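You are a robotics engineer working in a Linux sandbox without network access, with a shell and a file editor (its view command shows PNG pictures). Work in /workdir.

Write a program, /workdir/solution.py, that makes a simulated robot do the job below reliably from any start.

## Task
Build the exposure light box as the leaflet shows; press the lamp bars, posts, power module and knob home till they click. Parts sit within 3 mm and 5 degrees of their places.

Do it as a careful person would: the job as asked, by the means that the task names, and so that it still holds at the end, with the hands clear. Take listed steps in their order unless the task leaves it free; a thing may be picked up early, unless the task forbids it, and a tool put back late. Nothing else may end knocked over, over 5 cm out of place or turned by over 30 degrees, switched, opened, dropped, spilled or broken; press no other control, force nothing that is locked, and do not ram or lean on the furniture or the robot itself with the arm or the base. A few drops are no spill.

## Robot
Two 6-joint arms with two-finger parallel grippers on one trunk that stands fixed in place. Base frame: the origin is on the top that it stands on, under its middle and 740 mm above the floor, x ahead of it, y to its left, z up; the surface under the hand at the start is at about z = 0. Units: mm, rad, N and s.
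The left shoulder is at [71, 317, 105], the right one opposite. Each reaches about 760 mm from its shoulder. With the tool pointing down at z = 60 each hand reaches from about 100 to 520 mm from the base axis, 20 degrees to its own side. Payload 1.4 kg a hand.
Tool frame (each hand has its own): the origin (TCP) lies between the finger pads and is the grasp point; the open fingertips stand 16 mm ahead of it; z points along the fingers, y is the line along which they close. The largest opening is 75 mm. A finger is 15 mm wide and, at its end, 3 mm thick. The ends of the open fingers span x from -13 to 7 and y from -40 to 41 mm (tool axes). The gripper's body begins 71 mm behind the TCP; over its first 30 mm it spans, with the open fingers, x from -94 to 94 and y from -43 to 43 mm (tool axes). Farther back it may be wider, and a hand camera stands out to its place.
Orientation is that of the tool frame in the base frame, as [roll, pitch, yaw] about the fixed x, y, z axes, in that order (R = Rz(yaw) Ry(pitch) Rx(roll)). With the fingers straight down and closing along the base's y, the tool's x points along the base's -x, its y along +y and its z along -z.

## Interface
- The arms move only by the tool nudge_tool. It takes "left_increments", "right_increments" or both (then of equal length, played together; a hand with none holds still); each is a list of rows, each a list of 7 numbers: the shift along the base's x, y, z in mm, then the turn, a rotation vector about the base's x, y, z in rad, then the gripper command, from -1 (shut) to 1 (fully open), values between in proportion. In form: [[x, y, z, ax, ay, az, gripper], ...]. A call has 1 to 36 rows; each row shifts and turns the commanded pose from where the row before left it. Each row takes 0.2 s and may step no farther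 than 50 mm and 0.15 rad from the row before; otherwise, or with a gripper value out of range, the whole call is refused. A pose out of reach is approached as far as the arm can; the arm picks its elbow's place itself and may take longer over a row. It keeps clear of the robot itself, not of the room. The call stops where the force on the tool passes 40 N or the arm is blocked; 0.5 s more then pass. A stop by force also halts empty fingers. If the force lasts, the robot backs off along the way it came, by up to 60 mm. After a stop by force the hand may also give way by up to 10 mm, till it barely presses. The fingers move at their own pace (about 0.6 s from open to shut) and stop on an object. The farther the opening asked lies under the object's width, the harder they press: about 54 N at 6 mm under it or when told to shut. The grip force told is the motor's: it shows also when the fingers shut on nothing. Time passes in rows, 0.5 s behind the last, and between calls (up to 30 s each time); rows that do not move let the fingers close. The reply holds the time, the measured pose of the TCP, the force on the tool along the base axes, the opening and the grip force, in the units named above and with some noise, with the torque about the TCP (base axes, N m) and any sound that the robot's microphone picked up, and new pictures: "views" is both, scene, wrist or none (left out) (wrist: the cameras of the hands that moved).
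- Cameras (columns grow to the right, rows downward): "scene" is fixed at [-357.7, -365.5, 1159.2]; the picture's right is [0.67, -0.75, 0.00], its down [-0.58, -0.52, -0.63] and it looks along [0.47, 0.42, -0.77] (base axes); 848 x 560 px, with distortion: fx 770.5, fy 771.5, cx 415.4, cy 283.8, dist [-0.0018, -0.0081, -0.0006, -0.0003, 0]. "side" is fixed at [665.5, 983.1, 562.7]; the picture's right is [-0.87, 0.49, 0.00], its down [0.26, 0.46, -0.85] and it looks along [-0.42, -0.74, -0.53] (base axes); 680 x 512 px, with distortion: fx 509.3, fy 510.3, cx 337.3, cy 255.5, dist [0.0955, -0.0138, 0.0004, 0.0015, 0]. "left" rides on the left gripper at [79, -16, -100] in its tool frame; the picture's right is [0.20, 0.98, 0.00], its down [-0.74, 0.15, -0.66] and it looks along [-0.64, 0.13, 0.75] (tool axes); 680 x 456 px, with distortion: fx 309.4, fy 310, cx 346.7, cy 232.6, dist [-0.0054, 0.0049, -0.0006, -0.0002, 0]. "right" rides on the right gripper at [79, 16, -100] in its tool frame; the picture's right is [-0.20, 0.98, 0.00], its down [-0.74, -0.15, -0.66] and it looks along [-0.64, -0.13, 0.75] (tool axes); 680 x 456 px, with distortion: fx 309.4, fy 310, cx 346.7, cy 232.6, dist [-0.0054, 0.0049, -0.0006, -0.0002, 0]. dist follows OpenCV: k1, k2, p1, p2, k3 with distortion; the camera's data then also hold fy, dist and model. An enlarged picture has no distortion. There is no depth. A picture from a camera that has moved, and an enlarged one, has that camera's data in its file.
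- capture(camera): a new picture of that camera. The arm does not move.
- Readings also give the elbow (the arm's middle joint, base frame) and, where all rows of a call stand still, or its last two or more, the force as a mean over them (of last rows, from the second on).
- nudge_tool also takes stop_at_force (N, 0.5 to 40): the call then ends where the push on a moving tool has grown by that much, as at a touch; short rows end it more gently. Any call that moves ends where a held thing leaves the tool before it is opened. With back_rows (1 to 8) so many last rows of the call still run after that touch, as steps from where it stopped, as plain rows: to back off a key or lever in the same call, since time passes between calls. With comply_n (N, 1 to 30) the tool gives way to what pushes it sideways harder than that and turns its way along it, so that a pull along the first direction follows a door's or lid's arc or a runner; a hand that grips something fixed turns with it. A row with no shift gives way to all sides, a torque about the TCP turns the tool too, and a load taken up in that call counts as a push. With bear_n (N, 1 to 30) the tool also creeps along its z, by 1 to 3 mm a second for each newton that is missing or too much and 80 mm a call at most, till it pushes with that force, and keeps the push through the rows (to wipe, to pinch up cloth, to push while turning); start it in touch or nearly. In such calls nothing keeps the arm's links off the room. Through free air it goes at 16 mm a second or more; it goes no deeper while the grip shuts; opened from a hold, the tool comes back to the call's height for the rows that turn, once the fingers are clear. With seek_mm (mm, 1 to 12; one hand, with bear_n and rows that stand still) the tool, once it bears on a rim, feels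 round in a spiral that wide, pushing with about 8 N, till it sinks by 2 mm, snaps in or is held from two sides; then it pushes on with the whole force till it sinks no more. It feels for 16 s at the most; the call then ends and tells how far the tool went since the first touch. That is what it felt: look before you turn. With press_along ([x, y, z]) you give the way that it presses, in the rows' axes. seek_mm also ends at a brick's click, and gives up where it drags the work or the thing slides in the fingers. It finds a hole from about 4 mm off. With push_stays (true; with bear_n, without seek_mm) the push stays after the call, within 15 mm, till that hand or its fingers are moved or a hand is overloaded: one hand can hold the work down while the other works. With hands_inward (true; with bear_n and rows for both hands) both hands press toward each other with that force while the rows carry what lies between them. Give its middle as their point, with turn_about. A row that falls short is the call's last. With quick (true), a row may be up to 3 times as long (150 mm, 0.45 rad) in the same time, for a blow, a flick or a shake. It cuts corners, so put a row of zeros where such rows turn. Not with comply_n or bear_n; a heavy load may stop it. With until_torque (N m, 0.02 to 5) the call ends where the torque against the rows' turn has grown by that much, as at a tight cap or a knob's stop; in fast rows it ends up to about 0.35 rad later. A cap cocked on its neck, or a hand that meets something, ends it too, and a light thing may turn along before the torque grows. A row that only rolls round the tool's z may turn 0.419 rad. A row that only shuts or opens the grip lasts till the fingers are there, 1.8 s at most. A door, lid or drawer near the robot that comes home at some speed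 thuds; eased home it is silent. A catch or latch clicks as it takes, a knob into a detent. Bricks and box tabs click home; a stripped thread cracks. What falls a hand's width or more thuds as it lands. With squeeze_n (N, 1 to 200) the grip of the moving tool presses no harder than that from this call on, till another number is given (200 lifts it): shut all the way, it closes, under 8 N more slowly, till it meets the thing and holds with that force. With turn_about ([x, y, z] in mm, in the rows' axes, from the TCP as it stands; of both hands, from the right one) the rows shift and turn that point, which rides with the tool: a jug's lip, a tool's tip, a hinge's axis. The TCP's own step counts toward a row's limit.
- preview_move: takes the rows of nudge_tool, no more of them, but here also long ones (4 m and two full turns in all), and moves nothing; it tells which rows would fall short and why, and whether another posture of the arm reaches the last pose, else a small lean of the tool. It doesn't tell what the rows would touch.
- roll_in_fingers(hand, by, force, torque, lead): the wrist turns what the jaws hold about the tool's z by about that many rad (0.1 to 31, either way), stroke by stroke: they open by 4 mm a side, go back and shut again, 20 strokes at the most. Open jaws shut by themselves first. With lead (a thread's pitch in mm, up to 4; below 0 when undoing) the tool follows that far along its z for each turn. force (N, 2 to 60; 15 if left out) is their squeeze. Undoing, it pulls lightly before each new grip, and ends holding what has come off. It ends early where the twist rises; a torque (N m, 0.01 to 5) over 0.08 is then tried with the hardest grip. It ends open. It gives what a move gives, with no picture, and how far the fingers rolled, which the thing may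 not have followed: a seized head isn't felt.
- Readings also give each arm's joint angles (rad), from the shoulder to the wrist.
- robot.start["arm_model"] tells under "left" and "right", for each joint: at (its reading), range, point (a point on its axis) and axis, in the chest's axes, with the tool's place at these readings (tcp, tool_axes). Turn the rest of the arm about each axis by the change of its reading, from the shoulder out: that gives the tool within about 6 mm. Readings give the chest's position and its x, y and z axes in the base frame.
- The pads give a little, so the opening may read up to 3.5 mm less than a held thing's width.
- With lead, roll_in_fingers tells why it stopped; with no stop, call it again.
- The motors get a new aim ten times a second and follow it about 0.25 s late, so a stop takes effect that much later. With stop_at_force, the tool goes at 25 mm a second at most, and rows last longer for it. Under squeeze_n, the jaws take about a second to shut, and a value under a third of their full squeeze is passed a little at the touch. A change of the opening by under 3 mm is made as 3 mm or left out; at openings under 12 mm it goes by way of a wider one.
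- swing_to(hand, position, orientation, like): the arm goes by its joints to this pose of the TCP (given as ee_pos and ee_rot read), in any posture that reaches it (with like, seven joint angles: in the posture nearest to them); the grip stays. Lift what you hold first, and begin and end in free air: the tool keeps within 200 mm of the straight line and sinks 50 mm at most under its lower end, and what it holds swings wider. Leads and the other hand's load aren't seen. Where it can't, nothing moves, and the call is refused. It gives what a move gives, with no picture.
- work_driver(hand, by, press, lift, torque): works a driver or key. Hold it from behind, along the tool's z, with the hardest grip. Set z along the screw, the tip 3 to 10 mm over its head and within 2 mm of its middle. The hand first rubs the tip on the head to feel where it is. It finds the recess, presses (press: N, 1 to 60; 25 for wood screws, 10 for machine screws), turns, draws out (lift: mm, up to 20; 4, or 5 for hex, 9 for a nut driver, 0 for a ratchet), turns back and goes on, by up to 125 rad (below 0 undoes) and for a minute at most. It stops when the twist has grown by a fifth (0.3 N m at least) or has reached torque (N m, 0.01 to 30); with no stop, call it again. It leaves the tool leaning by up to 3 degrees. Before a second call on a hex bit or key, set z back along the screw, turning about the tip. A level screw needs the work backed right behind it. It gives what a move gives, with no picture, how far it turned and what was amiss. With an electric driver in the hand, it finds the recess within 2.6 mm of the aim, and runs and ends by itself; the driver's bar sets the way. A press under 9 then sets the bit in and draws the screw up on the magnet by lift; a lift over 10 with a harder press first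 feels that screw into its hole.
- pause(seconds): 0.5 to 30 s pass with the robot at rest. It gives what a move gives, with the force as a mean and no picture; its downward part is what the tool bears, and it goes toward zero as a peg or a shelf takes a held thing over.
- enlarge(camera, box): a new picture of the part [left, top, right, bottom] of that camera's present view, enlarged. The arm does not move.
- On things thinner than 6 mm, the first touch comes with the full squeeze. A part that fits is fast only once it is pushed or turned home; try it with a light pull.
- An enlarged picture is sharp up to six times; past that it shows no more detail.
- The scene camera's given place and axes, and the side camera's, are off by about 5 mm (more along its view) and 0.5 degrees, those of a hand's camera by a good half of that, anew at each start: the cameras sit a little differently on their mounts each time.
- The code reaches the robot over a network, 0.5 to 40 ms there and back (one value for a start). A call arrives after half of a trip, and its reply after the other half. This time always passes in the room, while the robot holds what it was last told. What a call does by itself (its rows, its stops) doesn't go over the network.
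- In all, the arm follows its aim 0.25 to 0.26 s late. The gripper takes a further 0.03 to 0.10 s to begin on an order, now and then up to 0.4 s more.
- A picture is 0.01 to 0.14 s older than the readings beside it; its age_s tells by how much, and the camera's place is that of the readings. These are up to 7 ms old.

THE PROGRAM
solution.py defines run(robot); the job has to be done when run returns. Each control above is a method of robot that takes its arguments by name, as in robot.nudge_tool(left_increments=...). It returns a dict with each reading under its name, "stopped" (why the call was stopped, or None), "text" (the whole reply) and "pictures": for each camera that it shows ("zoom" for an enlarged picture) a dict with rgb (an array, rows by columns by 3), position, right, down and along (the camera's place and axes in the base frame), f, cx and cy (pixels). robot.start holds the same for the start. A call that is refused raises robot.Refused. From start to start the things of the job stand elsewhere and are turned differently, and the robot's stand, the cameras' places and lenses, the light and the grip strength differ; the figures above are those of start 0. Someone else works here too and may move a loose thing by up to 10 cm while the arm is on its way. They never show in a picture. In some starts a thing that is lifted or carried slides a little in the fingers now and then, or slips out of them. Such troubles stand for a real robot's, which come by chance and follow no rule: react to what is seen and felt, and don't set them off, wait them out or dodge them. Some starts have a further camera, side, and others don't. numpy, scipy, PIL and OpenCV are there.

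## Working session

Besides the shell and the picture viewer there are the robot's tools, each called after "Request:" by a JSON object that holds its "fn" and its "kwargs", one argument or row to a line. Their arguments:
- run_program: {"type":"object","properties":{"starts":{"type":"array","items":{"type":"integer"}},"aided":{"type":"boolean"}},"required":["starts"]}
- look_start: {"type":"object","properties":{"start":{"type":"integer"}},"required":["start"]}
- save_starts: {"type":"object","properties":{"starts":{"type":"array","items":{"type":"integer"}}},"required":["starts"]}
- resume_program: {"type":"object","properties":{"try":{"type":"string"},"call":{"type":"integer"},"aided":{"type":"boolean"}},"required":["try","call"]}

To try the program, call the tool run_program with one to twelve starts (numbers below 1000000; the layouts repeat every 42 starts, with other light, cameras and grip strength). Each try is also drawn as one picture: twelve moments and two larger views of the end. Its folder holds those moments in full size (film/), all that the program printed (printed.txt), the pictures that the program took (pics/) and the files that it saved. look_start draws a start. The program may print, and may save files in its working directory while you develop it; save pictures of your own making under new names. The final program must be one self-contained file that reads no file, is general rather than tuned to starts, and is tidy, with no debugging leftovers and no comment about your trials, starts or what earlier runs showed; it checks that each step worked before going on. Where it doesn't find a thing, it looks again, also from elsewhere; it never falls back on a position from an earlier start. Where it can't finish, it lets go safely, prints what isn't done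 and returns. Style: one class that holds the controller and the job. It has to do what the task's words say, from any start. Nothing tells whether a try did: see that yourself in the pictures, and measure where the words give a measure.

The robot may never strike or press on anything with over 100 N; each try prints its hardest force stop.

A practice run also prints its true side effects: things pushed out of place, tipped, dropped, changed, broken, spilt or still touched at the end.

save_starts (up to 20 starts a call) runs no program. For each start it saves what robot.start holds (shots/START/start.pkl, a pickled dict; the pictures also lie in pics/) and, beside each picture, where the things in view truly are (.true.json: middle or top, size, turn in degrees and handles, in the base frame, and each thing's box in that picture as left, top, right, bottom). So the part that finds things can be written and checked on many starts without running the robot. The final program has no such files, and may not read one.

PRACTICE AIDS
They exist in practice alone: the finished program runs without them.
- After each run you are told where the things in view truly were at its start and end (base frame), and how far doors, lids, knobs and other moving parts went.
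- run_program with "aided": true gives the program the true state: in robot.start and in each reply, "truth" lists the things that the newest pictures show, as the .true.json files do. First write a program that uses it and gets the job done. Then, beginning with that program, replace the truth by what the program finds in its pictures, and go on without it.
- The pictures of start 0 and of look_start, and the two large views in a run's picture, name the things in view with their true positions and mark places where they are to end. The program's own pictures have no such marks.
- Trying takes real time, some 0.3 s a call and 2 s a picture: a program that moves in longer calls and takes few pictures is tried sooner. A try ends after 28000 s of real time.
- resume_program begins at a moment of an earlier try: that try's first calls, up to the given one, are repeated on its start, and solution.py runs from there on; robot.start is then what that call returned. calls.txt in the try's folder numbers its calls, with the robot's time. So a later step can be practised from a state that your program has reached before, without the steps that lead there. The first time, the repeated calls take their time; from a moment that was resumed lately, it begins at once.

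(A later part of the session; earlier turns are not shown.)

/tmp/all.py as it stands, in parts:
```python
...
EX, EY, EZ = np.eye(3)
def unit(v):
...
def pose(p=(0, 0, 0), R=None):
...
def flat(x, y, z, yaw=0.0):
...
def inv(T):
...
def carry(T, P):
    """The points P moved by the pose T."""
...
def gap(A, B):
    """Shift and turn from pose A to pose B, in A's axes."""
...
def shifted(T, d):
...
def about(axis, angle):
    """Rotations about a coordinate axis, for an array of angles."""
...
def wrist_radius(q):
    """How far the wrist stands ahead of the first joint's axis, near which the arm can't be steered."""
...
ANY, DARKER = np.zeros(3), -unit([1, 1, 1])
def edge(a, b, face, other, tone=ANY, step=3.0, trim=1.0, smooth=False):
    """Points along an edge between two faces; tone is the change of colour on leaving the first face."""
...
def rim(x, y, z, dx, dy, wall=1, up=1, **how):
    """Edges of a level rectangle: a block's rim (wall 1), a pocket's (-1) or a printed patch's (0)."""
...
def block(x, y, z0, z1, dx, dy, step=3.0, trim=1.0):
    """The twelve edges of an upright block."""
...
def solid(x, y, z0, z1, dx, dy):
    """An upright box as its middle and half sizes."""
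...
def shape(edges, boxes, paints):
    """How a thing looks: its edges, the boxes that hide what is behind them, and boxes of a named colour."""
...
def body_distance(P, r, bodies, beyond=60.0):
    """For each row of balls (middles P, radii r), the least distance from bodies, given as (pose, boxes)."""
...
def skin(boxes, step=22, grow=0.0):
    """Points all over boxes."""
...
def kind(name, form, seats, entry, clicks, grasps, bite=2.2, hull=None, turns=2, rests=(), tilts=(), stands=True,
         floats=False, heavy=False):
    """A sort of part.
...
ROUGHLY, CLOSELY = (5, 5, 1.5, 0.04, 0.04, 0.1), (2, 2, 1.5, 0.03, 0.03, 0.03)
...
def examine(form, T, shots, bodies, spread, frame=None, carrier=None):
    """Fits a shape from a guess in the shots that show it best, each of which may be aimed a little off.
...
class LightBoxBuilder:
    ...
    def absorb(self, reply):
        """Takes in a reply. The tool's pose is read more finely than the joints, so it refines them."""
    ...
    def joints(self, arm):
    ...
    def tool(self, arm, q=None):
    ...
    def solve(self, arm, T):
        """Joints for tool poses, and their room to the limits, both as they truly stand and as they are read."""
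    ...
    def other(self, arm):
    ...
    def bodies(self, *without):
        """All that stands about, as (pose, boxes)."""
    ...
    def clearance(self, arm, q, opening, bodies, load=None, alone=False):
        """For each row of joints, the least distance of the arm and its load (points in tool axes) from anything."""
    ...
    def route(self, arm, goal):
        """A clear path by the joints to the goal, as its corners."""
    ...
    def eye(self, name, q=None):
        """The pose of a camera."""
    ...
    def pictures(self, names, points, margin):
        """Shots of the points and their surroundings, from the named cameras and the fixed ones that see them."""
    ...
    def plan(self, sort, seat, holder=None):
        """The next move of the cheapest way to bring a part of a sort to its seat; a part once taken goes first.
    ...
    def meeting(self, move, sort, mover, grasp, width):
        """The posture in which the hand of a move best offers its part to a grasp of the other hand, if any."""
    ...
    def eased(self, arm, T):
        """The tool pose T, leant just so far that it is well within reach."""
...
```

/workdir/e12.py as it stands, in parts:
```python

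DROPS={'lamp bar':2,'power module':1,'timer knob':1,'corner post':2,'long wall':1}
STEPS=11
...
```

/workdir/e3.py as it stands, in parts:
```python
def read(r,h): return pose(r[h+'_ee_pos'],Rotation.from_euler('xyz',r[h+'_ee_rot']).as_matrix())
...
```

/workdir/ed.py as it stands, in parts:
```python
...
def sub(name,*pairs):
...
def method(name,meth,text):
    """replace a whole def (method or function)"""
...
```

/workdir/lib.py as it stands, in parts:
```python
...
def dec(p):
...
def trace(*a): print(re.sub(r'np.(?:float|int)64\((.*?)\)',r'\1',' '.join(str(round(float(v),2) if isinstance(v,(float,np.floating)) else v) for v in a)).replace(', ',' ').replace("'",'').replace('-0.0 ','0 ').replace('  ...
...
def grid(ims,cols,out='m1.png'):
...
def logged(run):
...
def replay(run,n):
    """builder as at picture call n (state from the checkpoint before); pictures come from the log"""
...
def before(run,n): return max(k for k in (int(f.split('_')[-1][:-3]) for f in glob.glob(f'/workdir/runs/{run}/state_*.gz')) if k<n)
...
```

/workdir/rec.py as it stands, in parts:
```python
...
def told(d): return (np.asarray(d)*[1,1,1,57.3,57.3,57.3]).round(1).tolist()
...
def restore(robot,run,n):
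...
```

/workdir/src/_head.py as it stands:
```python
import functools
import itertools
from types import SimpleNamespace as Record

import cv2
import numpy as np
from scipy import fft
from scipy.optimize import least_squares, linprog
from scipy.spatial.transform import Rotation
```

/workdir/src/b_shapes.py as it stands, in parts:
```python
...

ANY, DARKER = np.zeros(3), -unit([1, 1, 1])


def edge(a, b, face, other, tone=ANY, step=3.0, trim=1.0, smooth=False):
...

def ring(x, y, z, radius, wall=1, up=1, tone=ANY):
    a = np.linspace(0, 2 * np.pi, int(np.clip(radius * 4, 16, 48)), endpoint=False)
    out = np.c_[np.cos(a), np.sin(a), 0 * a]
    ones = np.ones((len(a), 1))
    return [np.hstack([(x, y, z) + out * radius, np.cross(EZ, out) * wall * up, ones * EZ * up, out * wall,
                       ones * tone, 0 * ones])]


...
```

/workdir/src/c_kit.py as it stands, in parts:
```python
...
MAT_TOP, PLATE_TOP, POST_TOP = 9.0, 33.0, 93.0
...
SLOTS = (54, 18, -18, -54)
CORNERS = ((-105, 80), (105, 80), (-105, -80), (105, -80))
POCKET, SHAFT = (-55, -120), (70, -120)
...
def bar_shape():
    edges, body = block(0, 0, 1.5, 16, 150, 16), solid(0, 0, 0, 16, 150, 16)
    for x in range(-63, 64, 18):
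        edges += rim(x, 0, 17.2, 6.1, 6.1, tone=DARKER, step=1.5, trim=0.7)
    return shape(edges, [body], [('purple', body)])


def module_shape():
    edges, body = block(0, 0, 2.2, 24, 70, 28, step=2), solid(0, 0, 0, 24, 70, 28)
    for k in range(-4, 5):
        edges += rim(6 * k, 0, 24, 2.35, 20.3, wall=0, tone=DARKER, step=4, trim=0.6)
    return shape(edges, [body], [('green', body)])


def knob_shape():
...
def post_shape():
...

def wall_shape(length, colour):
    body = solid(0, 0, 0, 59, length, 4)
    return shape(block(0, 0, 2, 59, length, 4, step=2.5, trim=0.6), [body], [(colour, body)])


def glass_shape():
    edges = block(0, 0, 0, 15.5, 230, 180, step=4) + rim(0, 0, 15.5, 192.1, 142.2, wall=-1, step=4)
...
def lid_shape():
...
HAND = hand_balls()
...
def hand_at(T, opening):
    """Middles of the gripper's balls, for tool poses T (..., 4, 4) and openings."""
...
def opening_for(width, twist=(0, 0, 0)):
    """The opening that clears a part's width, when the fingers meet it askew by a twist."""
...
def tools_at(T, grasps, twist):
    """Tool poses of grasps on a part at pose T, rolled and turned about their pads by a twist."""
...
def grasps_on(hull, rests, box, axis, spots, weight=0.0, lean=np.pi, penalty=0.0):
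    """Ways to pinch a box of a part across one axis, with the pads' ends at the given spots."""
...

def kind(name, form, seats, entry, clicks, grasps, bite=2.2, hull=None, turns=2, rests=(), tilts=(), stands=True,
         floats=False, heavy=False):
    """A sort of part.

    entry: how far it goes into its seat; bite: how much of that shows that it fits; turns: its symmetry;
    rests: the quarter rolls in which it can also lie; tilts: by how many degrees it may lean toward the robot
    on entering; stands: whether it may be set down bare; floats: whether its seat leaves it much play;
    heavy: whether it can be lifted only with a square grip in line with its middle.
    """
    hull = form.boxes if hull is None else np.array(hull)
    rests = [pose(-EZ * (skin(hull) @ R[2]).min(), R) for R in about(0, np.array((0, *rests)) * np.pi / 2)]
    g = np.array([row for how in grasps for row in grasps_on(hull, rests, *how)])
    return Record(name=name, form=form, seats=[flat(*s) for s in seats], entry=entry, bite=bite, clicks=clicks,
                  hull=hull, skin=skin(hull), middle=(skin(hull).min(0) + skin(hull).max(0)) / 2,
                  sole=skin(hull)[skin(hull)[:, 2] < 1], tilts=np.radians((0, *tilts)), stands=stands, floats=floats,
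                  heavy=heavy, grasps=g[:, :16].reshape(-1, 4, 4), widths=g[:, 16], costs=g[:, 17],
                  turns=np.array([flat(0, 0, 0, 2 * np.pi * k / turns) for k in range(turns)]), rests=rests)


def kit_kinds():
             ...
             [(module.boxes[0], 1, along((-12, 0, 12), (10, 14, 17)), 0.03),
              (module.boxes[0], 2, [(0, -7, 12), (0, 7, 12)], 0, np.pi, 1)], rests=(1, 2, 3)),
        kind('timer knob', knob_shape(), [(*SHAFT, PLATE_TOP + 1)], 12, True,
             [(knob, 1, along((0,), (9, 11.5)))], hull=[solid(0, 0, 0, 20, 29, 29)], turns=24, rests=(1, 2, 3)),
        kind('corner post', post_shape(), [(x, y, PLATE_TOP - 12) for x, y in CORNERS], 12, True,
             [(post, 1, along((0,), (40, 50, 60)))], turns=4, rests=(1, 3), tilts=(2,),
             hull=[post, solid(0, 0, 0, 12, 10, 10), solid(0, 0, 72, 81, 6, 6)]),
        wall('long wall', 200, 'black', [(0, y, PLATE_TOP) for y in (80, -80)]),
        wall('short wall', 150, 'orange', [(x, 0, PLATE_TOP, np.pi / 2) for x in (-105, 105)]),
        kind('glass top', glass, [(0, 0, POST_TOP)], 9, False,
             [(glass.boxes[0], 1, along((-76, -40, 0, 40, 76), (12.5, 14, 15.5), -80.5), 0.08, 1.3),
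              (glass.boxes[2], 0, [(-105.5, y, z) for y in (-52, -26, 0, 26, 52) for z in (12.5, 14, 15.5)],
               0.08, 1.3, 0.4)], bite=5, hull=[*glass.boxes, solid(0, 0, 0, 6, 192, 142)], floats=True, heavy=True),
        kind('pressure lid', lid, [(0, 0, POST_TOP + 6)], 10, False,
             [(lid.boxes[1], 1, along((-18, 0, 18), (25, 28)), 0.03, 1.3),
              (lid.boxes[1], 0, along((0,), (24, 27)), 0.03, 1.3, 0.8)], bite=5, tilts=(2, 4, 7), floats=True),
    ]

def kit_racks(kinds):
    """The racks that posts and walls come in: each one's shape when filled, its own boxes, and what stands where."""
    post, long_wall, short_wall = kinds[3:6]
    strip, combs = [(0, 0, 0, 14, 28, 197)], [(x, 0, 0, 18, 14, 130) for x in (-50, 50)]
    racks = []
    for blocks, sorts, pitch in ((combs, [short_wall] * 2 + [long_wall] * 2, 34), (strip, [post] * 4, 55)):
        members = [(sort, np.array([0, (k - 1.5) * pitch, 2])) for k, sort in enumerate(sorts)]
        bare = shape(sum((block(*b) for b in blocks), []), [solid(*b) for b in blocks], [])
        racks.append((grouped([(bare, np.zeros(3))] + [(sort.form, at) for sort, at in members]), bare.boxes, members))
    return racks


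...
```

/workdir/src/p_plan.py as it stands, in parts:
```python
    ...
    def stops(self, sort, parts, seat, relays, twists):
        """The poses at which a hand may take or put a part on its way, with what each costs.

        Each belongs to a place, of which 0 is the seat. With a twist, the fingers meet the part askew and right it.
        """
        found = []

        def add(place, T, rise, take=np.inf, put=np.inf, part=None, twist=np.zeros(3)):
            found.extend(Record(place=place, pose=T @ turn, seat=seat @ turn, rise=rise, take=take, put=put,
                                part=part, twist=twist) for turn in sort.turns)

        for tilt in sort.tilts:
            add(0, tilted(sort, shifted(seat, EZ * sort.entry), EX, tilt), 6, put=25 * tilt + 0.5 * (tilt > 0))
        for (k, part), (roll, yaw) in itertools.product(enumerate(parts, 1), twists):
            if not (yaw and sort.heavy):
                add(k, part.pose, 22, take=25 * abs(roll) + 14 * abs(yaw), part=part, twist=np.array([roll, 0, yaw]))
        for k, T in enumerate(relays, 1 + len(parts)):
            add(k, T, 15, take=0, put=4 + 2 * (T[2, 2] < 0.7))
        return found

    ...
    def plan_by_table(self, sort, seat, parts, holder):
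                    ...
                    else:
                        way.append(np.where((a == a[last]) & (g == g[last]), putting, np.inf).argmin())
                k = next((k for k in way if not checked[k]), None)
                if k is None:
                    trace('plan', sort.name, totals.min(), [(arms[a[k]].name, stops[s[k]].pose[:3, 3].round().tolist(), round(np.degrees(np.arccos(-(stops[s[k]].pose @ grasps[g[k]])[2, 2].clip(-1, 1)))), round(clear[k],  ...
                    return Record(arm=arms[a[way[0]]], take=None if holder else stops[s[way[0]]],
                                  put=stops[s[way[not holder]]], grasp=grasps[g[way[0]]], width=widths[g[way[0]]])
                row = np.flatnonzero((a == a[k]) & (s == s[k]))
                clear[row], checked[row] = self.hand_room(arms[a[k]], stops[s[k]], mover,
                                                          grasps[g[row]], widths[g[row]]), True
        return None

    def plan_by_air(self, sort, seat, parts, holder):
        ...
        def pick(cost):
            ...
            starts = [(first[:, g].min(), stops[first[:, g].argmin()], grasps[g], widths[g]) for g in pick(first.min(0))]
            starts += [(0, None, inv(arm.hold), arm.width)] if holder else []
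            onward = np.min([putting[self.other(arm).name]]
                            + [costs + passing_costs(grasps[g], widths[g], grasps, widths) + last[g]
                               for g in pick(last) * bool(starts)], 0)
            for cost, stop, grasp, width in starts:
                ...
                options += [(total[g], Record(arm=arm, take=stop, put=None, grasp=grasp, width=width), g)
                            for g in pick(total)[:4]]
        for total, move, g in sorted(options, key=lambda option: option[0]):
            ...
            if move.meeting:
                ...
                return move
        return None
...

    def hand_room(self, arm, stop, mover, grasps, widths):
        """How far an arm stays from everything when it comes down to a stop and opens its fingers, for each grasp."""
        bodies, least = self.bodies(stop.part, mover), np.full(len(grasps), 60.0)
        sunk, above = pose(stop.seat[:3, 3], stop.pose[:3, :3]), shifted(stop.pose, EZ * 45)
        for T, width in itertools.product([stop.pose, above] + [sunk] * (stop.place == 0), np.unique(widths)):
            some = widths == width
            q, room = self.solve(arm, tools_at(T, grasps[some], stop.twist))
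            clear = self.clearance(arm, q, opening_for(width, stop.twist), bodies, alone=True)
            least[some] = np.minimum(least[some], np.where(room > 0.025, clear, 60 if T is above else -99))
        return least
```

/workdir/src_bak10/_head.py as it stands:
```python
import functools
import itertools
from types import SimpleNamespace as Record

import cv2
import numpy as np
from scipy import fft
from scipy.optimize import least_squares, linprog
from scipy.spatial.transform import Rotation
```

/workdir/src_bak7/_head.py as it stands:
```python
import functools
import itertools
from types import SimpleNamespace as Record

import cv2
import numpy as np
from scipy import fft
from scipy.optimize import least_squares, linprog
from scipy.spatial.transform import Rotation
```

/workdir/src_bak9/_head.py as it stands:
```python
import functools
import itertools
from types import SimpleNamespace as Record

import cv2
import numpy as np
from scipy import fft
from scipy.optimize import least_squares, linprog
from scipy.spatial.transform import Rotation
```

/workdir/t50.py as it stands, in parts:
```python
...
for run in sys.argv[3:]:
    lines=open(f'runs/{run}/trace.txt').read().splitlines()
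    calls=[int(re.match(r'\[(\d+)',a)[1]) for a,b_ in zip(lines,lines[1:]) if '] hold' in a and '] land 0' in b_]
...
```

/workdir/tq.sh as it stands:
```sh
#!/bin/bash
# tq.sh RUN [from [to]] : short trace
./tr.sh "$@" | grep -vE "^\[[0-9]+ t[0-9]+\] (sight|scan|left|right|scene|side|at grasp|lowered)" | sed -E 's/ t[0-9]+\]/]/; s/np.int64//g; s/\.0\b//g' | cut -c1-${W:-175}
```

View /workdir/m1.png

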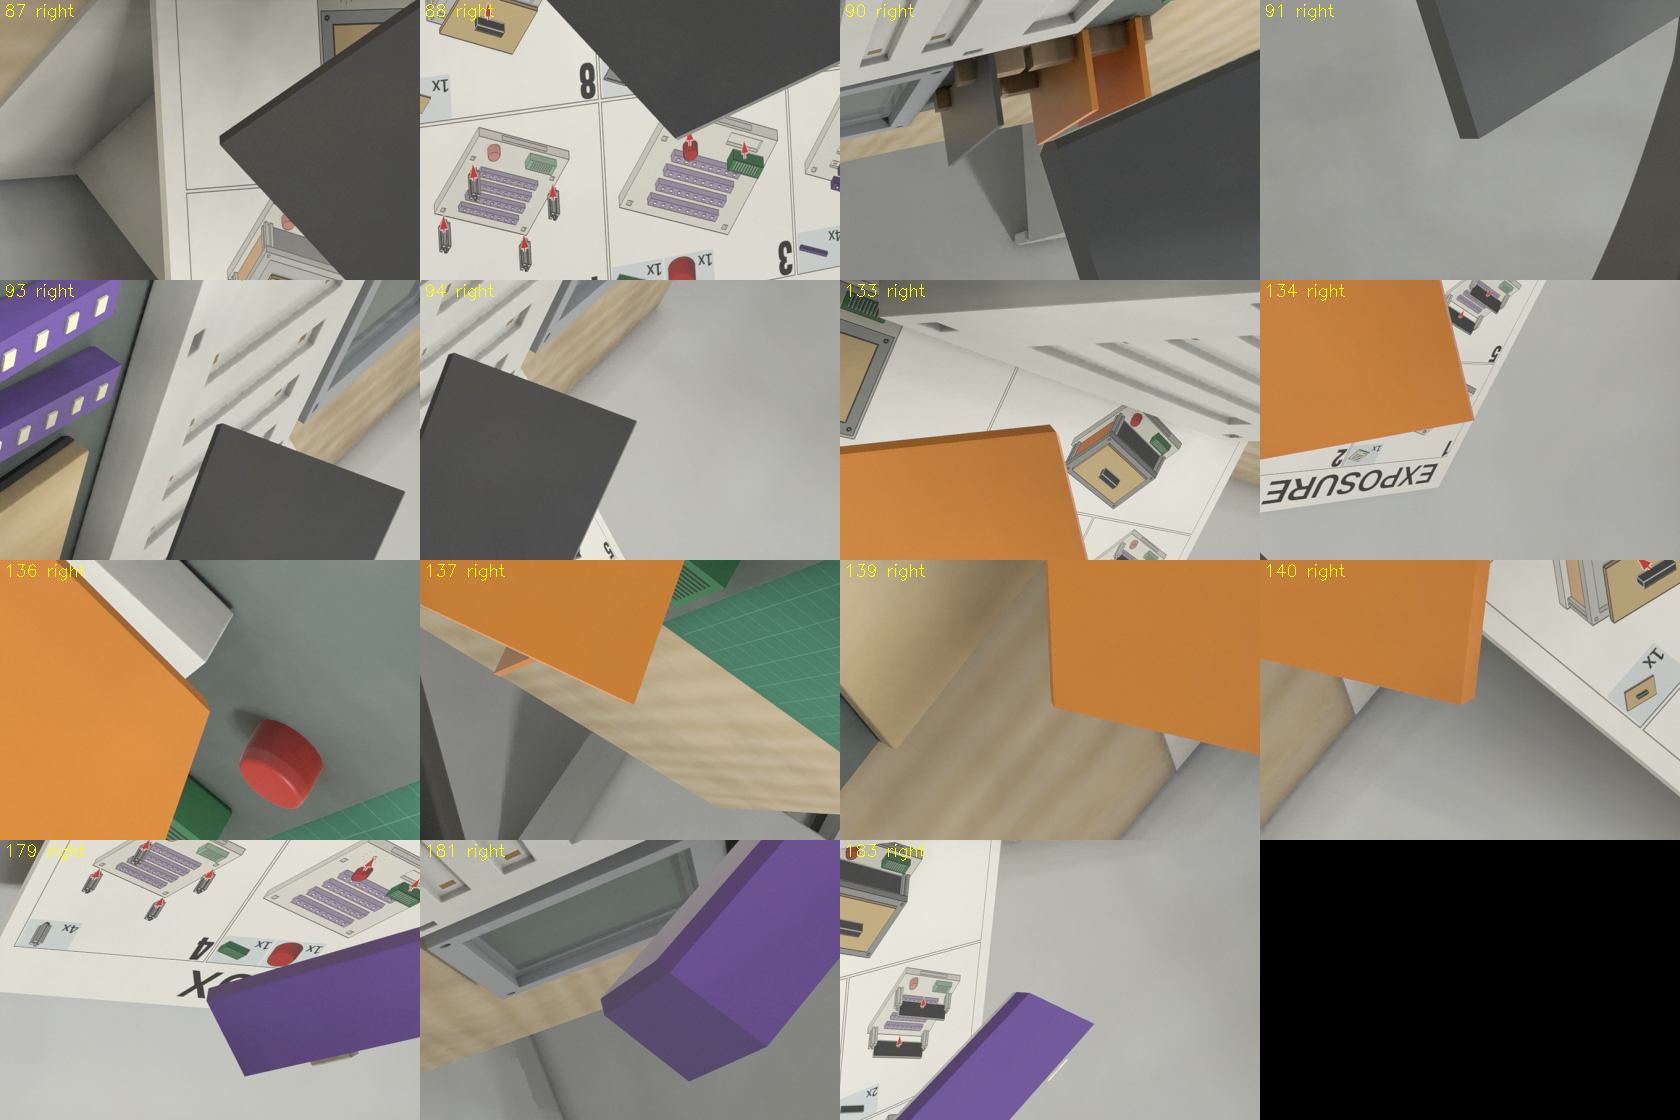

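```bash
cd /workdir && cat > t57.py <<'E'
from lib import *
run='029_start57'; L=logged(run); ims=[]
for n,c in ((87,(357,230)),(133,(345,240)),(90,(330,245)),(183,(300,255)),(181,(340,240)),(136,(335,240))):
    p=dec(list(L[n][3]['pictures'].values())[0]); b=restore(None,run,before(run,n)); part=next(a.part for a in b.arms.values() if a.part)
    m=n
    while L[m][1]!='nudge_tool': m-=1
    b.absorb(L[m][3]); eye=b.eye('right')[:3,3]; h=part.kind.skin.max(0); sg=-1 if n==183 else 1
    print(n,'px/mm',p['f']/np.linalg.norm(eye-carry(part.pose,(sg*h[0],0,0)))*4)
    im=p['rgb'][c[1]-50:c[1]+50,c[0]-60:c[0]+60,::-1]; ims.append(cv2.resize(((im/255.)**.6*255).astype(np.uint8),None,fx=4,fy=4,interpolation=cv2.INTER_CUBIC))
grid(ims,3)
E
python3 t57.py
```

```text
87 px/mm 29.646391988887792
133 px/mm 25.86546576642246
90 px/mm 29.268632639858716
183 px/mm 20.086501787916
181 px/mm 41.7456441302093
136 px/mm 25.154090430109044
```

View /workdir/m1.png

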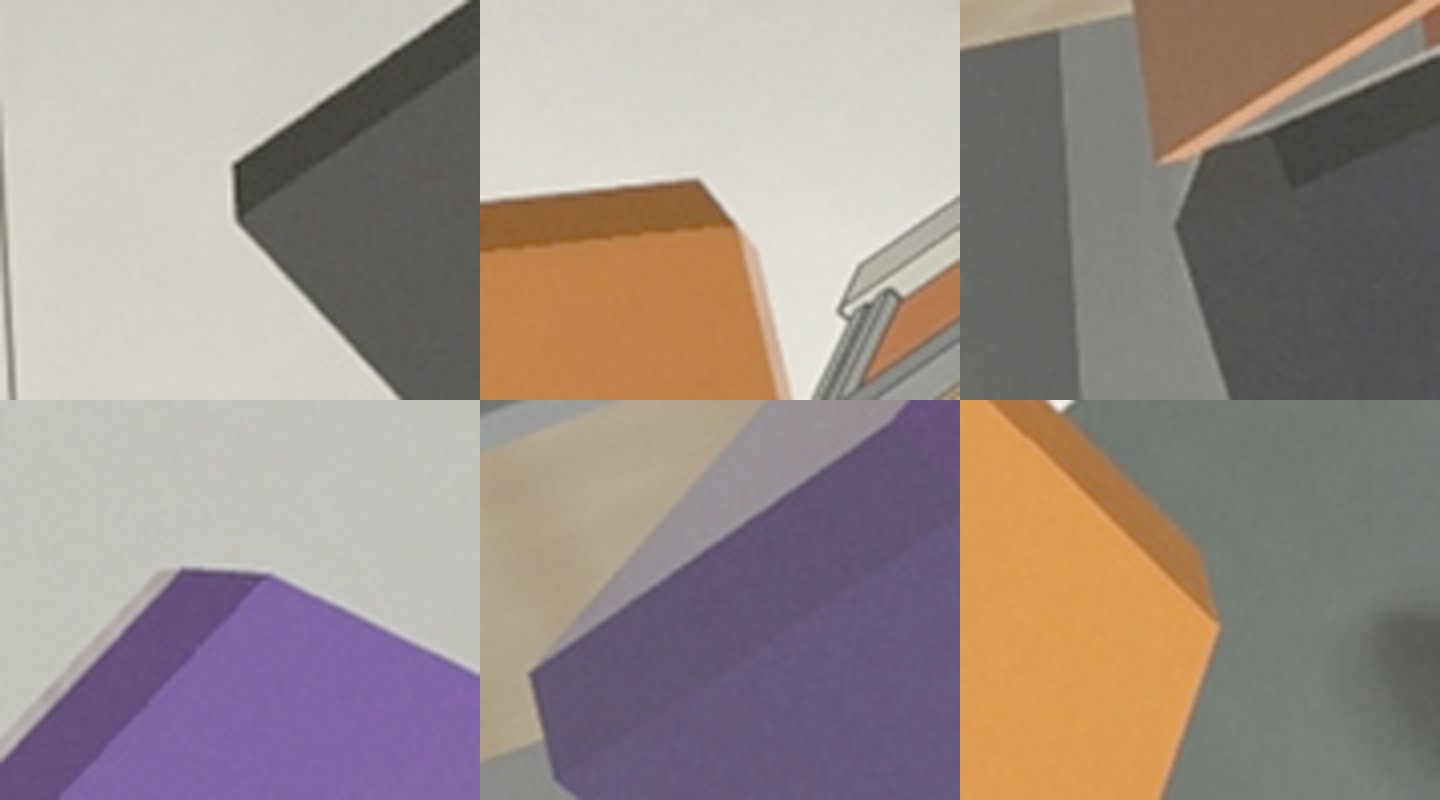

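```bash
cd /workdir && cp -r src src_bak11 && python3 - <<'E'
from ed import *
sub('b_','''def ring(x, y, z''','''def bevelled(dx, dy, height, inset, colour, marks=(), **how):
    """The shape of a block whose foot tapers all round, with further edges for the marks on it."""
    rise = 1.8 * inset
    upper = block(0, 0, rise, height, dx, dy, **how)
    edges, slope = upper[:4] + upper[8:], lambda out: unit(out * rise - EZ * inset)
    corners = np.array([(-1, -1, 0), (1, -1, 0), (1, 1, 0), (-1, 1, 0)])
    knee, sole = corners * (dx / 2, dy / 2, 0) + EZ * rise, corners * (dx / 2 - inset, dy / 2 - inset, 0)
    for k, (i, j, _) in enumerate(corners):
        out = unit(corners[k] + corners[k - 1])
        edges += [edge(knee[k - 1], knee[k], out, slope(out), **how), edge(sole[k - 1], sole[k], -EZ, slope(out), **how),
                  edge(sole[k], knee[k], slope(EX * i), slope(EY * j), trim=0.4)]
    boxes = [solid(0, 0, rise, height, dx, dy), solid(0, 0, 0, height, dx - 2 * inset, dy - 2 * inset)]
    return shape(edges + list(marks), boxes, [(colour, solid(0, 0, 0, height, dx, dy))])


def ring(x, y, z''')
E
cat > t58.py <<'E'
# old vs bevel models on logged holds / inspections
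from lib import *
import sys
def marks(name):
    if name=='lamp bar': return sum((rim(x, 0, 17.2, 6.1, 6.1, tone=DARKER, step=1.5, trim=0.7) for x in range(-63,64,18)),[])
    if name=='power module': return sum((rim(6 * k, 0, 24, 2.35, 20.3, wall=0, tone=DARKER, step=4, trim=0.6) for k in range(-4,5)),[])
    return []
D={'lamp bar':(150,16,16,'purple',(1.5,1.75,2,2.25),dict()),'power module':(70,28,24,'green',(1.5,2,2.5,3),dict(step=2)),'long wall':(200,4,59,'black',(1,1.2,1.4),dict(step=2.5,trim=.6)),'short wall':(150,4,59,'orange',(1,1.2,1.4),dict(step=2.5,trim=.6))}
res={}
for run in sys.argv[1:]:
    cur=None
    for line in open(f'runs/{run}/trace.txt'):
        m=re.match(r'\[(\d+) t\d+\] (\w+) (.*)',line)
        if not m: continue
        if m[2]=='plan': cur=next((k for k in D if k in m[3]),None)
        if m[2]=='hold' and cur:
            b=replay(run,int(m[1])); arm=next((a for a in b.arms.values() if a.part),None)
            if not arm: continue
            part=arm.part; sh=b.pictures(0,carry(part.pose,part.kind.skin),0); bodies=b.bodies(part)
            f0=examine(part.kind.form,part.pose,sh,bodies,CLOSELY); dx,dy,h,c,ins,how=D[cur]; row=[(f0.share,f0.amount,0,0,0,0)]
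            for i in ins:
                f=examine(bevelled(dx,dy,h,i,c,marks(cur),**how),f0.pose,sh,bodies,CLOSELY); d=told(gap(f0.pose,f.pose)); row.append((f.share,f.amount,*np.abs(d[:4])))
            res.setdefault(cur,[]).append(row)
for k,v in res.items(): print(k,len(v),D[k][4]); print(np.mean(v,0).round(3).tolist())
E
python3 t58.py 027_start57 027_start60
```

```text
lamp bar 16 (1.5, 1.75, 2, 2.25)
[[0.892, 490.671, 0.0, 0.0, 0.0, 0.0], [0.86, 547.474, 0.062, 0.2, 0.056, 0.612], [0.818, 548.74, 0.075, 0.281, 0.075, 0.744], [0.787, 550.27, 0.062, 0.338, 0.062, 0.944], [0.764, 549.448, 0.062, 0.413, 0.056, 1.194]]
power module 5 (1.5, 2, 2.5, 3)
[[0.924, 529.888, 0.0, 0.0, 0.0, 0.0], [0.889, 570.478, 0.14, 0.12, 0.1, 0.22], [0.812, 563.0, 0.24, 0.12, 0.18, 0.18], [0.78, 555.469, 0.08, 0.04, 0.08, 0.1], [0.791, 548.366, 0.06, 0.06, 0.06, 0.08]]
long wall 19 (1, 1.2, 1.4)
[[0.838, 474.872, 0.0, 0.0, 0.0, 0.0], [0.842, 546.515, 0.1, 0.079, 0.316, 0.089], [0.827, 543.22, 0.095, 0.042, 0.211, 0.037], [0.819, 543.615, 0.1, 0.095, 0.289, 0.121]]
short wall 16 (1, 1.2, 1.4)
[[0.777, 624.266, 0.0, 0.0, 0.0, 0.0], [0.801, 759.446, 0.094, 0.144, 0.406, 0.344], [0.777, 756.188, 0.088, 0.131, 0.356, 0.275], [0.749, 756.306, 0.081, 0.125, 0.356, 0.2]]
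```

```bash
cd /workdir && python3 - <<'E'
from ed import *
sub('b_','def bevelled(dx, dy, height, inset, colour','def bevelled(dx, dy, height, inset, rise, colour','    rise = 1.8 * inset\n','')
s=open('t58.py').read()
s=s.replace("(1.5,1.75,2,2.25)","[(i,r) for i in (1.2,1.5,1.8) for r in (2,2.5,3)]").replace("(1.5,2,2.5,3)","[(i,r) for i in (1.2,1.5,1.8) for r in (2,2.5,3)]").replace("(1,1.2,1.4)","[(i,r) for i in (.8,1,1.2) for r in (1.6,2,2.4)]").replace("h,i,c,","h,*i,c,").replace("print(k,len(v),D[k][4]); print(np.mean(v,0).round(3).tolist())","print(k,len(v),list(zip(['old']+D[k][4],np.mean(v,0)[:,0].round(3).tolist())))")
open('t58.py','w').write(s)
E
python3 t58.py 027_start57 027_start60
```

```text
lamp bar 16 [('old', 0.892), ((1.2, 2), 0.888), ((1.2, 2.5), 0.874), ((1.2, 3), 0.837), ((1.5, 2), 0.887), ((1.5, 2.5), 0.869), ((1.5, 3), 0.837), ((1.8, 2), 0.881), ((1.8, 2.5), 0.862), ((1.8, 3), 0.823)]
power module 5 [('old', 0.924), ((1.2, 2), 0.911), ((1.2, 2.5), 0.922), ((1.2, 3), 0.884), ((1.5, 2), 0.9), ((1.5, 2.5), 0.908), ((1.5, 3), 0.871), ((1.8, 2), 0.89), ((1.8, 2.5), 0.897), ((1.8, 3), 0.863)]
long wall 19 [('old', 0.838), ((0.8, 1.6), 0.846), ((0.8, 2), 0.834), ((0.8, 2.4), 0.806), ((1, 1.6), 0.85), ((1, 2), 0.833), ((1, 2.4), 0.812), ((1.2, 1.6), 0.851), ((1.2, 2), 0.831), ((1.2, 2.4), 0.818)]
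short wall 16 [('old', 0.777), ((0.8, 1.6), 0.809), ((0.8, 2), 0.764), ((0.8, 2.4), 0.737), ((1, 1.6), 0.818), ((1, 2), 0.78), ((1, 2.4), 0.748), ((1.2, 1.6), 0.827), ((1.2, 2), 0.789), ((1.2, 2.4), 0.759)]
```

```bash
cd /workdir && cat > t59.py <<'E'
from lib import *
import sys
for run in sys.argv[1:]:
    L=logged(run)
    for n,l in L.items():
        if 'left the tool' in str(l[3].get('stopped')):
            h='left' if 'left_increments' in l[2] else 'right'
            m=n-1
            while not (L[m][2].get('squeeze_n')==200 and L[m][2].get(h+'_increments') and L[m][2][h+'_increments'][0][6]==-1 and len(L[m][2][h+'_increments'])==6): m-=1
            a,b=L[m][3],l[3]
            print(run,n,'calls since grip',n-m,'width',a[h+'_opening'],'dt',round(b['t']-a['t'],1),'moved',(np.array(b[h+'_ee_pos'])-a[h+'_ee_pos']).round(),b.get('heard'),l[3]['stopped'][:18])
E
python3 t59.py 024_start11 025_start46 025_start59 026_start46 026_start70 027_start49 028_start70 028_start44 028_start56 028_start63 028_start65 028_start66
```

```text
024_start11 884 calls since grip 10 width 19.1 dt 9.4 moved [-10.  -0.  72.] None stopped in row 4 (
025_start46 76 calls since grip 2 width 15.1 dt 3.0 moved [ 1.  2. 46.] None stopped in row 5 (
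025_start46 573 calls since grip 7 width 27.2 dt 6.9 moved [145.  33.  89.] None stopped in row 8 (
025_start46 1009 calls since grip 2 width 23.2 dt 2.9 moved [-0.  3. 42.] None stopped in row 4 (
025_start46 1028 calls since grip 1 width 23.2 dt 1.8 moved [-1. -0. 20.] None stopped in row 6 (
025_start59 724 calls since grip 2 width 3.4 dt 2.9 moved [-0. -0. 48.] None stopped in row 4 (
026_start46 398 calls since grip 8 width 19.4 dt 6.6 moved [ 35.   3. 132.] None stopped in row 4 (
026_start70 180 calls since grip 7 width 15.2 dt 8.0 moved [ 25.   4. 183.] None stopped in row 6 (
027_start49 922 calls since grip 7 width 69.7 dt 7.3 moved [  0. -18. 127.] None stopped in row 4 (
028_start70 800 calls since grip 2 width 19.5 dt 3.5 moved [-1.  2. 45.] None stopped in row 5 (
028_start56 138 calls since grip 1 width 15.2 dt 1.8 moved [-2.  1. 18.] None stopped in row 6 (
028_start56 620 calls since grip 47 width 32.4 dt 76.2 moved [-66. 702.  17.] None stopped in row 31 
028_start56 845 calls since grip 7 width 19.2 dt 17.1 moved [-98. 849.  77.] None stopped in row 11 
028_start65 1054 calls since grip 8 width 58.8 dt 15.6 moved [115. -30. 179.] None stopped in row 8 (
```

```bash
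cd /workdir && grep -h "no clear way" -c runs/02[5-8]*/trace.txt | tr '\n' ' '; W=140 ./tq.sh 028_start63 1080 1200 | grep -v CP | head -24; W=140 ./tq.sh 028_start56 | grep -B3 -A3 'MISHAP.*no clear' | head -24
```

```text
0 0 5 7 10 3 3 1 7 8 10 10 6 8 5 8 9 8 20 16 23 8 5 9 [1082] shut 62.3 [-.4 -2.2 -3.5 -1.2 .5 -.7]
[1088] hold 62.3 [.39 .47 .39] .92 [s194:.38 l135:.59] moved [-.3 2.3 5.1 0 -.1 -.7] true ([-3.1 -.7 1.2] -.2 89)
[1088] MISHAP RuntimeError(the long wall is not made out in the fingers)
[1092] travel: no clear way for the left arm
[1092] travel: no clear way for the left arm
[1092] MISHAP RuntimeError(no clear way for the left arm)
[1094] travel: no clear way for the left arm
[1094] travel: no clear way for the left arm
[1094] MISHAP RuntimeError(no clear way for the left arm)
[1096] travel: no clear way for the left arm
[1096] travel: no clear way for the left arm
[1096] MISHAP RuntimeError(no clear way for the left arm)
[1096] GIVE UP long wall
[1098] travel: no clear way for the left arm
[1098] travel: no clear way for the left arm
[1098] MISHAP RuntimeError(no clear way for the left arm)
[1102] travel: no clear way for the left arm
[1102] travel: no clear way for the left arm
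[1102] MISHAP RuntimeError(no clear way for the left arm)
[612] GIVE UP timer knob
[614] travel: no clear way for the left arm
[615] travel: no clear way for the left arm
[615] MISHAP RuntimeError(no clear way for the left arm)
[619] travel: no clear way for the left arm
[619] travel: no clear way for the left arm
[619] MISHAP RuntimeError(no clear way for the left arm)
[619] plan corner post 9.67 [(left [-521 -342 10] 50 2.4 6) (left [-521 -342 10] 30 2 6) (left [-105 80 33] 60 8.9 )]
[620] travel: the left arm was stopped: stopped in row 31 (left hand): the held thing left the tool; the commanded pose is now the measured 
[620] MISHAP RuntimeError(the left arm was stopped: stopped in row 31 (left hand): the held thing left the tool; the commanded pose is now t
```

```bash
cd /workdir && cat > t60.py <<'E'
from lib import *
def why(b,arm,q):
    out={}
    load=None if arm.part is None else carry(arm.hold,arm.part.kind.skin)
    out['nobodies']=round(b.clearance(arm,q[None],arm.opening,[],load)[0])
    for i,bd in enumerate(b.bodies(arm.part)):
        c=b.clearance(arm,q[None],arm.opening,[bd],load,True)[0]
        if c<15: out[i]=round(c)
    return out,wrist_radius(q).round()
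run='028_start63'; b=restore(None,run,before(run,1095)); arm=next(a for a in b.arms.values() if a.part); k=arm.part.kind
trace(b.headroom,b.tool(arm)[:3,3],b.joints(arm),why(b,arm,b.joints(arm)))
m=b.plan(k,k.seats[0],arm); q=m.meeting.joints; trace(why(b,arm,q),b.joints(b.other(arm)))
try: print(b.route(arm,q))
except Exception as e: print(e)
run='028_start56'; b=restore(None,run,before(run,613)); b.absorb(logged(run)[615][3]); arm=next(a for a in b.arms.values() if a.part)
T=arm.source.pose@inv(arm.hold); q=b.solve(arm,b.eased(arm,shifted(T,EZ*25)))[0]; trace(why(b,arm,b.joints(arm)),why(b,arm,q),q,b.solve(arm,T))
E
python3 t60.py
```

```text
0 [-197.46  -79.71  159.08] [ 0.09  0.27 -0.18  1.51 -0.02 -1.34] ({nobodies: 60} 339.0)Traceback (most recent call last):
  File "/workdir/t60.py", line 12, in <module>
    m=b.plan(k,k.seats[0],arm); q=m.meeting.joints; trace(why(b,arm,q),b.joints(b.other(arm)))
                                  ^^^^^^^^^
AttributeError: 'NoneType' object has no attribute 'meeting'
```

```bash
cd /workdir && cat ed.py && python3 - <<'E'
from ed import *
# 1 bevel
sub('b_','def bevelled(dx, dy, height, inset, rise, colour, marks=(), **how):','def bevelled(dx, dy, height, colour, marks=(), **how):',
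 '    upper = block(0, 0, rise','    inset, rise = BEVEL\n    upper = block(0, 0, rise',
 "ANY, DARKER = np.zeros(3), -unit([1, 1, 1])\n","ANY, DARKER = np.zeros(3), -unit([1, 1, 1])\nBEVEL = (1.2, 2.1)\n")
sub('c_','''    edges, body = block(0, 0, 1.5, 16, 150, 16), solid(0, 0, 0, 16, 150, 16)
    for x in range(-63, 64, 18):
        edges += rim(x, 0, 17.2, 6.1, 6.1, tone=DARKER, step=1.5, trim=0.7)
    return shape(edges, [body], [('purple', body)])
''','''    lamps = (rim(x, 0, 17.2, 6.1, 6.1, tone=DARKER, step=1.5, trim=0.7) for x in range(-63, 64, 18))
    return bevelled(150, 16, 16, 'purple', sum(lamps, []))
''','''    edges, body = block(0, 0, 2.2, 24, 70, 28, step=2), solid(0, 0, 0, 24, 70, 28)
    for k in range(-4, 5):
        edges += rim(6 * k, 0, 24, 2.35, 20.3, wall=0, tone=DARKER, step=4, trim=0.6)
    return shape(edges, [body], [('green', body)])
''','''    vents = (rim(x, 0, 24, 2.35, 20.3, wall=0, tone=DARKER, step=4, trim=0.6) for x in range(-24, 25, 6))
    return bevelled(70, 28, 24, 'green', sum(vents, []), step=2)
''','''def wall_shape(length, colour):
    body = solid(0, 0, 0, 59, length, 4)
    return shape(block(0, 0, 2, 59, length, 4, step=2.5, trim=0.6), [body], [(colour, body)])


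''','')
s=open('src/c_kit.py').read()
a=s.index('def kind(name'); z=s.index('def kit_racks')
s=s[:a]+'''def kind(name, form, hull, seats, entry, grasps, clicks=True, bite=2.2, turns=2, rests=(1, 2, 3), tilts=(), skew=1.0,
         stands=True, floats=False, heavy=False):
    """A sort of part.

    entry: how far it goes into its seat; bite: how much of that shows that it fits; turns: its symmetry;
    rests: the quarter rolls in which it can also lie; tilts: by how many degrees it may lean toward the robot
    on entering; skew: by how much shutting fingers can turn it; stands: whether it may be set down bare;
    floats: whether its seat leaves it much play; heavy: whether only a square grip in line with its middle lifts it.
    """
    hull = np.array(hull)
    points = skin(hull)
    rests = [pose(-EZ * (points @ R[2]).min(), R) for R in about(0, np.array((0, *rests)) * np.pi / 2)]
    g = np.array([row for how in grasps for row in grasps_on(hull, rests, *how)])
    return Record(name=name, form=form, seats=[flat(*s) for s in seats], entry=entry, bite=bite, clicks=clicks,
                  hull=hull, skin=points, middle=(points.min(0) + points.max(0)) / 2, sole=points[points[:, 2] < 1],
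                  tilts=np.radians((0, *tilts)), skew=skew, stands=stands, floats=floats, heavy=heavy,
                  grasps=g[:, :16].reshape(-1, 4, 4), widths=g[:, 16], costs=g[:, 17],
                  turns=np.array([flat(0, 0, 0, 2 * np.pi * k / turns) for k in range(turns)]), rests=rests)


def kit_kinds():
    """The parts in the leaflet's order."""
    bar, module, knob = solid(0, 0, 0, 16, 150, 16), solid(0, 0, 0, 24, 70, 28), solid(0, 0, 0, 20, 30, 30)
    post, glass, lid = solid(0, 0, 12, 72, 20, 20), glass_shape(), lid_shape()
    spots = lambda *values: list(itertools.product(*map(np.atleast_1d, values)))

    def wall(name, length, colour, seats):
        body, xs = solid(0, 0, 0, 59, length, 4), np.linspace(-1, 1, 7) * (length / 2 - 28)
        rims = spots(xs[::2], 0, 8) + spots((8 - length / 2, length / 2 - 8), 0, (12, 47))
        return kind(name, bevelled(length, 4, 59, colour, step=2.5, trim=0.6), [body], seats, 60,
                    [(body, 1, spots(xs, 0, (41, 51)), 0.006, 1.45), (body, 1, rims, 0.006, np.pi, 4),
                     (body, 2, spots(xs[1:-1], (-7, -5.2, -3.6, 3.6, 5.2, 7), 29.5), 0.03, np.pi, 4)],
                    clicks=False, bite=4, tilts=(2, 4, 7, 10, 13, 16, 20), stands=False)

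    return [
        kind('lamp bar', bar_shape(), [bar], spots(0, SLOTS, PLATE_TOP - 5), 5,
             [(bar, 1, spots((-44, -22, 0, 22, 44), 0, (11.5, 13, 14.5)), 0.02),
              (bar, 1, spots((-60, -30, 0, 30, 60), 0, (3, 12)), 0.03, np.pi, 0.5),
              (bar, 2, spots((-60, -30, 0, 30, 60), (-5, 5), 8), 0.03, np.pi, 1)], tilts=(2, 4, 5.5)),
        kind('power module', module_shape(), [module], [(*POCKET, PLATE_TOP - 7)], 7,
             [(module, 1, spots((-12, 0, 12), 0, (10, 14, 17)), 0.03),
              (module, 1, spots((-26, 26), 0, (8, 16)), 0.03, np.pi, 1),
              (module, 2, spots((-26, 0, 26), (-7, 7), 12), 0.03, np.pi, 1)]),
        kind('timer knob', knob_shape(), [solid(0, 0, 0, 20, 29, 29)], [(*SHAFT, PLATE_TOP + 1)], 12,
             [(knob, 1, spots(0, 0, (9, 11.5)))], turns=24, skew=0),
        kind('corner post', post_shape(), [post, solid(0, 0, 0, 12, 10, 10), solid(0, 0, 72, 81, 6, 6)],
             [(x, y, PLATE_TOP - 12) for x, y in CORNERS], 12,
             [(post, 1, spots(0, 0, (40, 50, 60))), (post, 1, spots(0, 0, 22), 0, np.pi, 2)],
             turns=4, rests=(1, 3), tilts=(2,)),
        wall('long wall', 200, 'black', spots(0, (80, -80), PLATE_TOP)),
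        wall('short wall', 150, 'orange', spots((-105, 105), 0, PLATE_TOP, np.pi / 2)),
        kind('glass top', glass, [*glass.boxes, solid(0, 0, 0, 6, 192, 142)], [(0, 0, POST_TOP)], 9,
             [(glass.boxes[0], 1, spots((-76, -40, 0, 40, 76), -80.5, (12.5, 14, 15.5)), 0.08, 1.3),
              (glass.boxes[2], 0, spots(-105.5, (-52, -26, 0, 26, 52), (12.5, 14, 15.5)), 0.08, 1.3, 0.4)],
             clicks=False, bite=5, rests=(), skew=0, floats=True, heavy=True),
        kind('pressure lid', lid, lid.boxes, [(0, 0, POST_TOP + 6)], 10,
             [(lid.boxes[1], 1, spots((-18, 0, 18), 0, (25, 28)), 0.03, 1.3),
              (lid.boxes[1], 0, spots(0, 0, (24, 27)), 0.03, 1.3, 0.8)],
             clicks=False, bite=5, rests=(), tilts=(2, 4, 7), floats=True),
    ]


'''+s[z:]
open('src/c_kit.py','w').write(s)
sub('p_','if not (yaw and sort.heavy):','if abs(yaw) <= sort.skew:',
 'for g in pick(total)[:4]]','for g in pick(total)[:24 if holder else 4]]')
method('p_','hand_room','''    def hand_room(self, arm, stop, mover, grasps, widths):
        """How far an arm stays from everything when it comes down to a stop and works its fingers, for each grasp."""
        bodies, least = self.bodies(stop.part, mover), np.full(len(grasps), 60.0)
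        sunk, above = pose(stop.seat[:3, 3], stop.pose[:3, :3]), shifted(stop.pose, EZ * 45)
        for T, width in itertools.product([stop.pose, above] + [sunk] * (stop.place == 0), np.unique(widths)):
            some = widths == width
            q, room = self.solve(arm, tools_at(T, grasps[some], stop.twist))
            clear = self.clearance(arm, q, opening_for(width, stop.twist), bodies, alone=True)
            if stop.part and T is stop.pose:
                clear = np.minimum(clear, body_distance(hand_at(self.tool(arm, q), width), HAND[:, 3], bodies[2:]))
            least[some] = np.minimum(least[some], np.where(room > 0.025, clear, 60 if T is above else -99))
        return least
''')
E
tail -c 600 src/p_plan.py; cat t28.py t56.py
```

```text
import glob
def sub(name,*pairs):
    p=glob.glob(f'/workdir/src/{name}*.py')[0] if not name.endswith('.py') else '/workdir/'+name
    s=open(p).read()
    for a,b in zip(pairs[::2],pairs[1::2]):
        assert s.count(a)==1,(s.count(a),a)
        s=s.replace(a,b)
    open(p,'w').write(s)
def method(name,meth,text):
    """replace a whole def (method or function)"""
    import re
    p=glob.glob(f'/workdir/src/{name}*.py')[0]; s=open(p).read()
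    m=re.search(r'^( *)def %s\(.*?(?=\n+(?:\1(?:def |# ---|@)|\S)|\n*\Z)'%meth,s,re.S|re.M); assert m,meth
    open(p,'w').write(s[:m.start()]+text.strip('\n')+s[m.end():])
for T, width in itertools.product([stop.pose, above] + [sunk] * (stop.place == 0), np.unique(widths)):
            some = widths == width
            q, room = self.solve(arm, tools_at(T, grasps[some], stop.twist))
            clear = self.clearance(arm, q, opening_for(width, stop.twist), bodies, alone=True)
            if stop.part and T is stop.pose:
                clear = np.minimum(clear, body_distance(hand_at(self.tool(arm, q), width), HAND[:, 3], bodies[2:]))
            least[some] = np.minimum(least[some], np.where(room > 0.025, clear, 60 if T is above else -99))
        return least
from lib import *
import sys,time,lib
def tr(*a):
    if V or a[2]>(5.5 if 'long' not in a[1] else 8): print(' ',a[1],round(a[2],1),' | '.join(f'{h[0]} {p[0]:.0f},{p[1]:.0f} lean{l} c{c} p{u}' for h,p,l,c,u in a[3]))
lib.trace=tr; V=len(sys.argv)==2
for s in map(int,sys.argv[1:]):
    b=ideal(s); t=time.time(); print(s,[carry(b.stand,f).round()[:2] for f in ARM_FOOT.values()])
    for k in b.kinds:
        for seat in k.seats:
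            try:
                for _ in range(5):
                    m=b.plan(k,seat)
                    if not m: raise RuntimeError(k.name)
                    p=m.take.part
                    if m.put.place==0: p.pose=p.seat=seat; break
                    T=m.put.pose
                    if m.put.put==7: T=min((tilted(k,T,T[:3,0],r) for r in(-.55,.55)),key=lambda T:-np.abs(T[2,:3]).max()); T=shifted(T,-2*EZ)
                    p.pose=T
            except RuntimeError as e:
                print('  !!',e); p=next(p for p in b.parts if p.kind is k and p.seat is None); p.pose=p.seat=seat
    print('  time',round(time.time()-t))
# offline planning of awkward poses (handover)
from lib import *
import sys,time,lib
lib.trace=lambda *a: trace('   ',*a)
for s in map(int,sys.argv[2:]):
  for ki,r in eval(sys.argv[1]):
    b=ideal(s); k=b.kinds[ki]; b.random=np.random.default_rng(s*10+r)
    for kk in b.kinds[:ki]:
        for p_,seat in zip([p_ for p_ in b.parts if p_.kind is kk],kk.seats): p_.pose=p_.seat=seat
    p=b.in_work=next(p for p in b.parts if p.kind is k); old=k.rests
    R=about(0,r*np.pi/2); k.rests=[pose(-EZ*(skin(k.hull)@R[2]).min(),R)]
    p.pose=min(b.relays(k,p,30),key=lambda T:np.linalg.norm(T[:3,3]-p.pose[:3,3])); k.rests=old
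    t=time.time(); print(s,k.name,r,p.pose[:3,3].round()); h=None
    for _ in range(7):
        m=b.plan_by_table(k,k.seats[0],[p]*(not h),h) or b.plan_by_air(k,k.seats[0],[p]*(not h),h)
        if not m: print('   !! none'); break
        if not h: h=m.arm; h.part=p; h.hold=inv(m.grasp); h.width=m.width
        elif m.put is None: h.part=None; h=b.other(h); h.part=p; h.hold=inv(m.meeting.grasp); h.width=m.meeting.width
        elif m.put.place: p.pose=m.put.pose; h.part=h=None
        else: break
    print('   time',round(time.time()-t))
```

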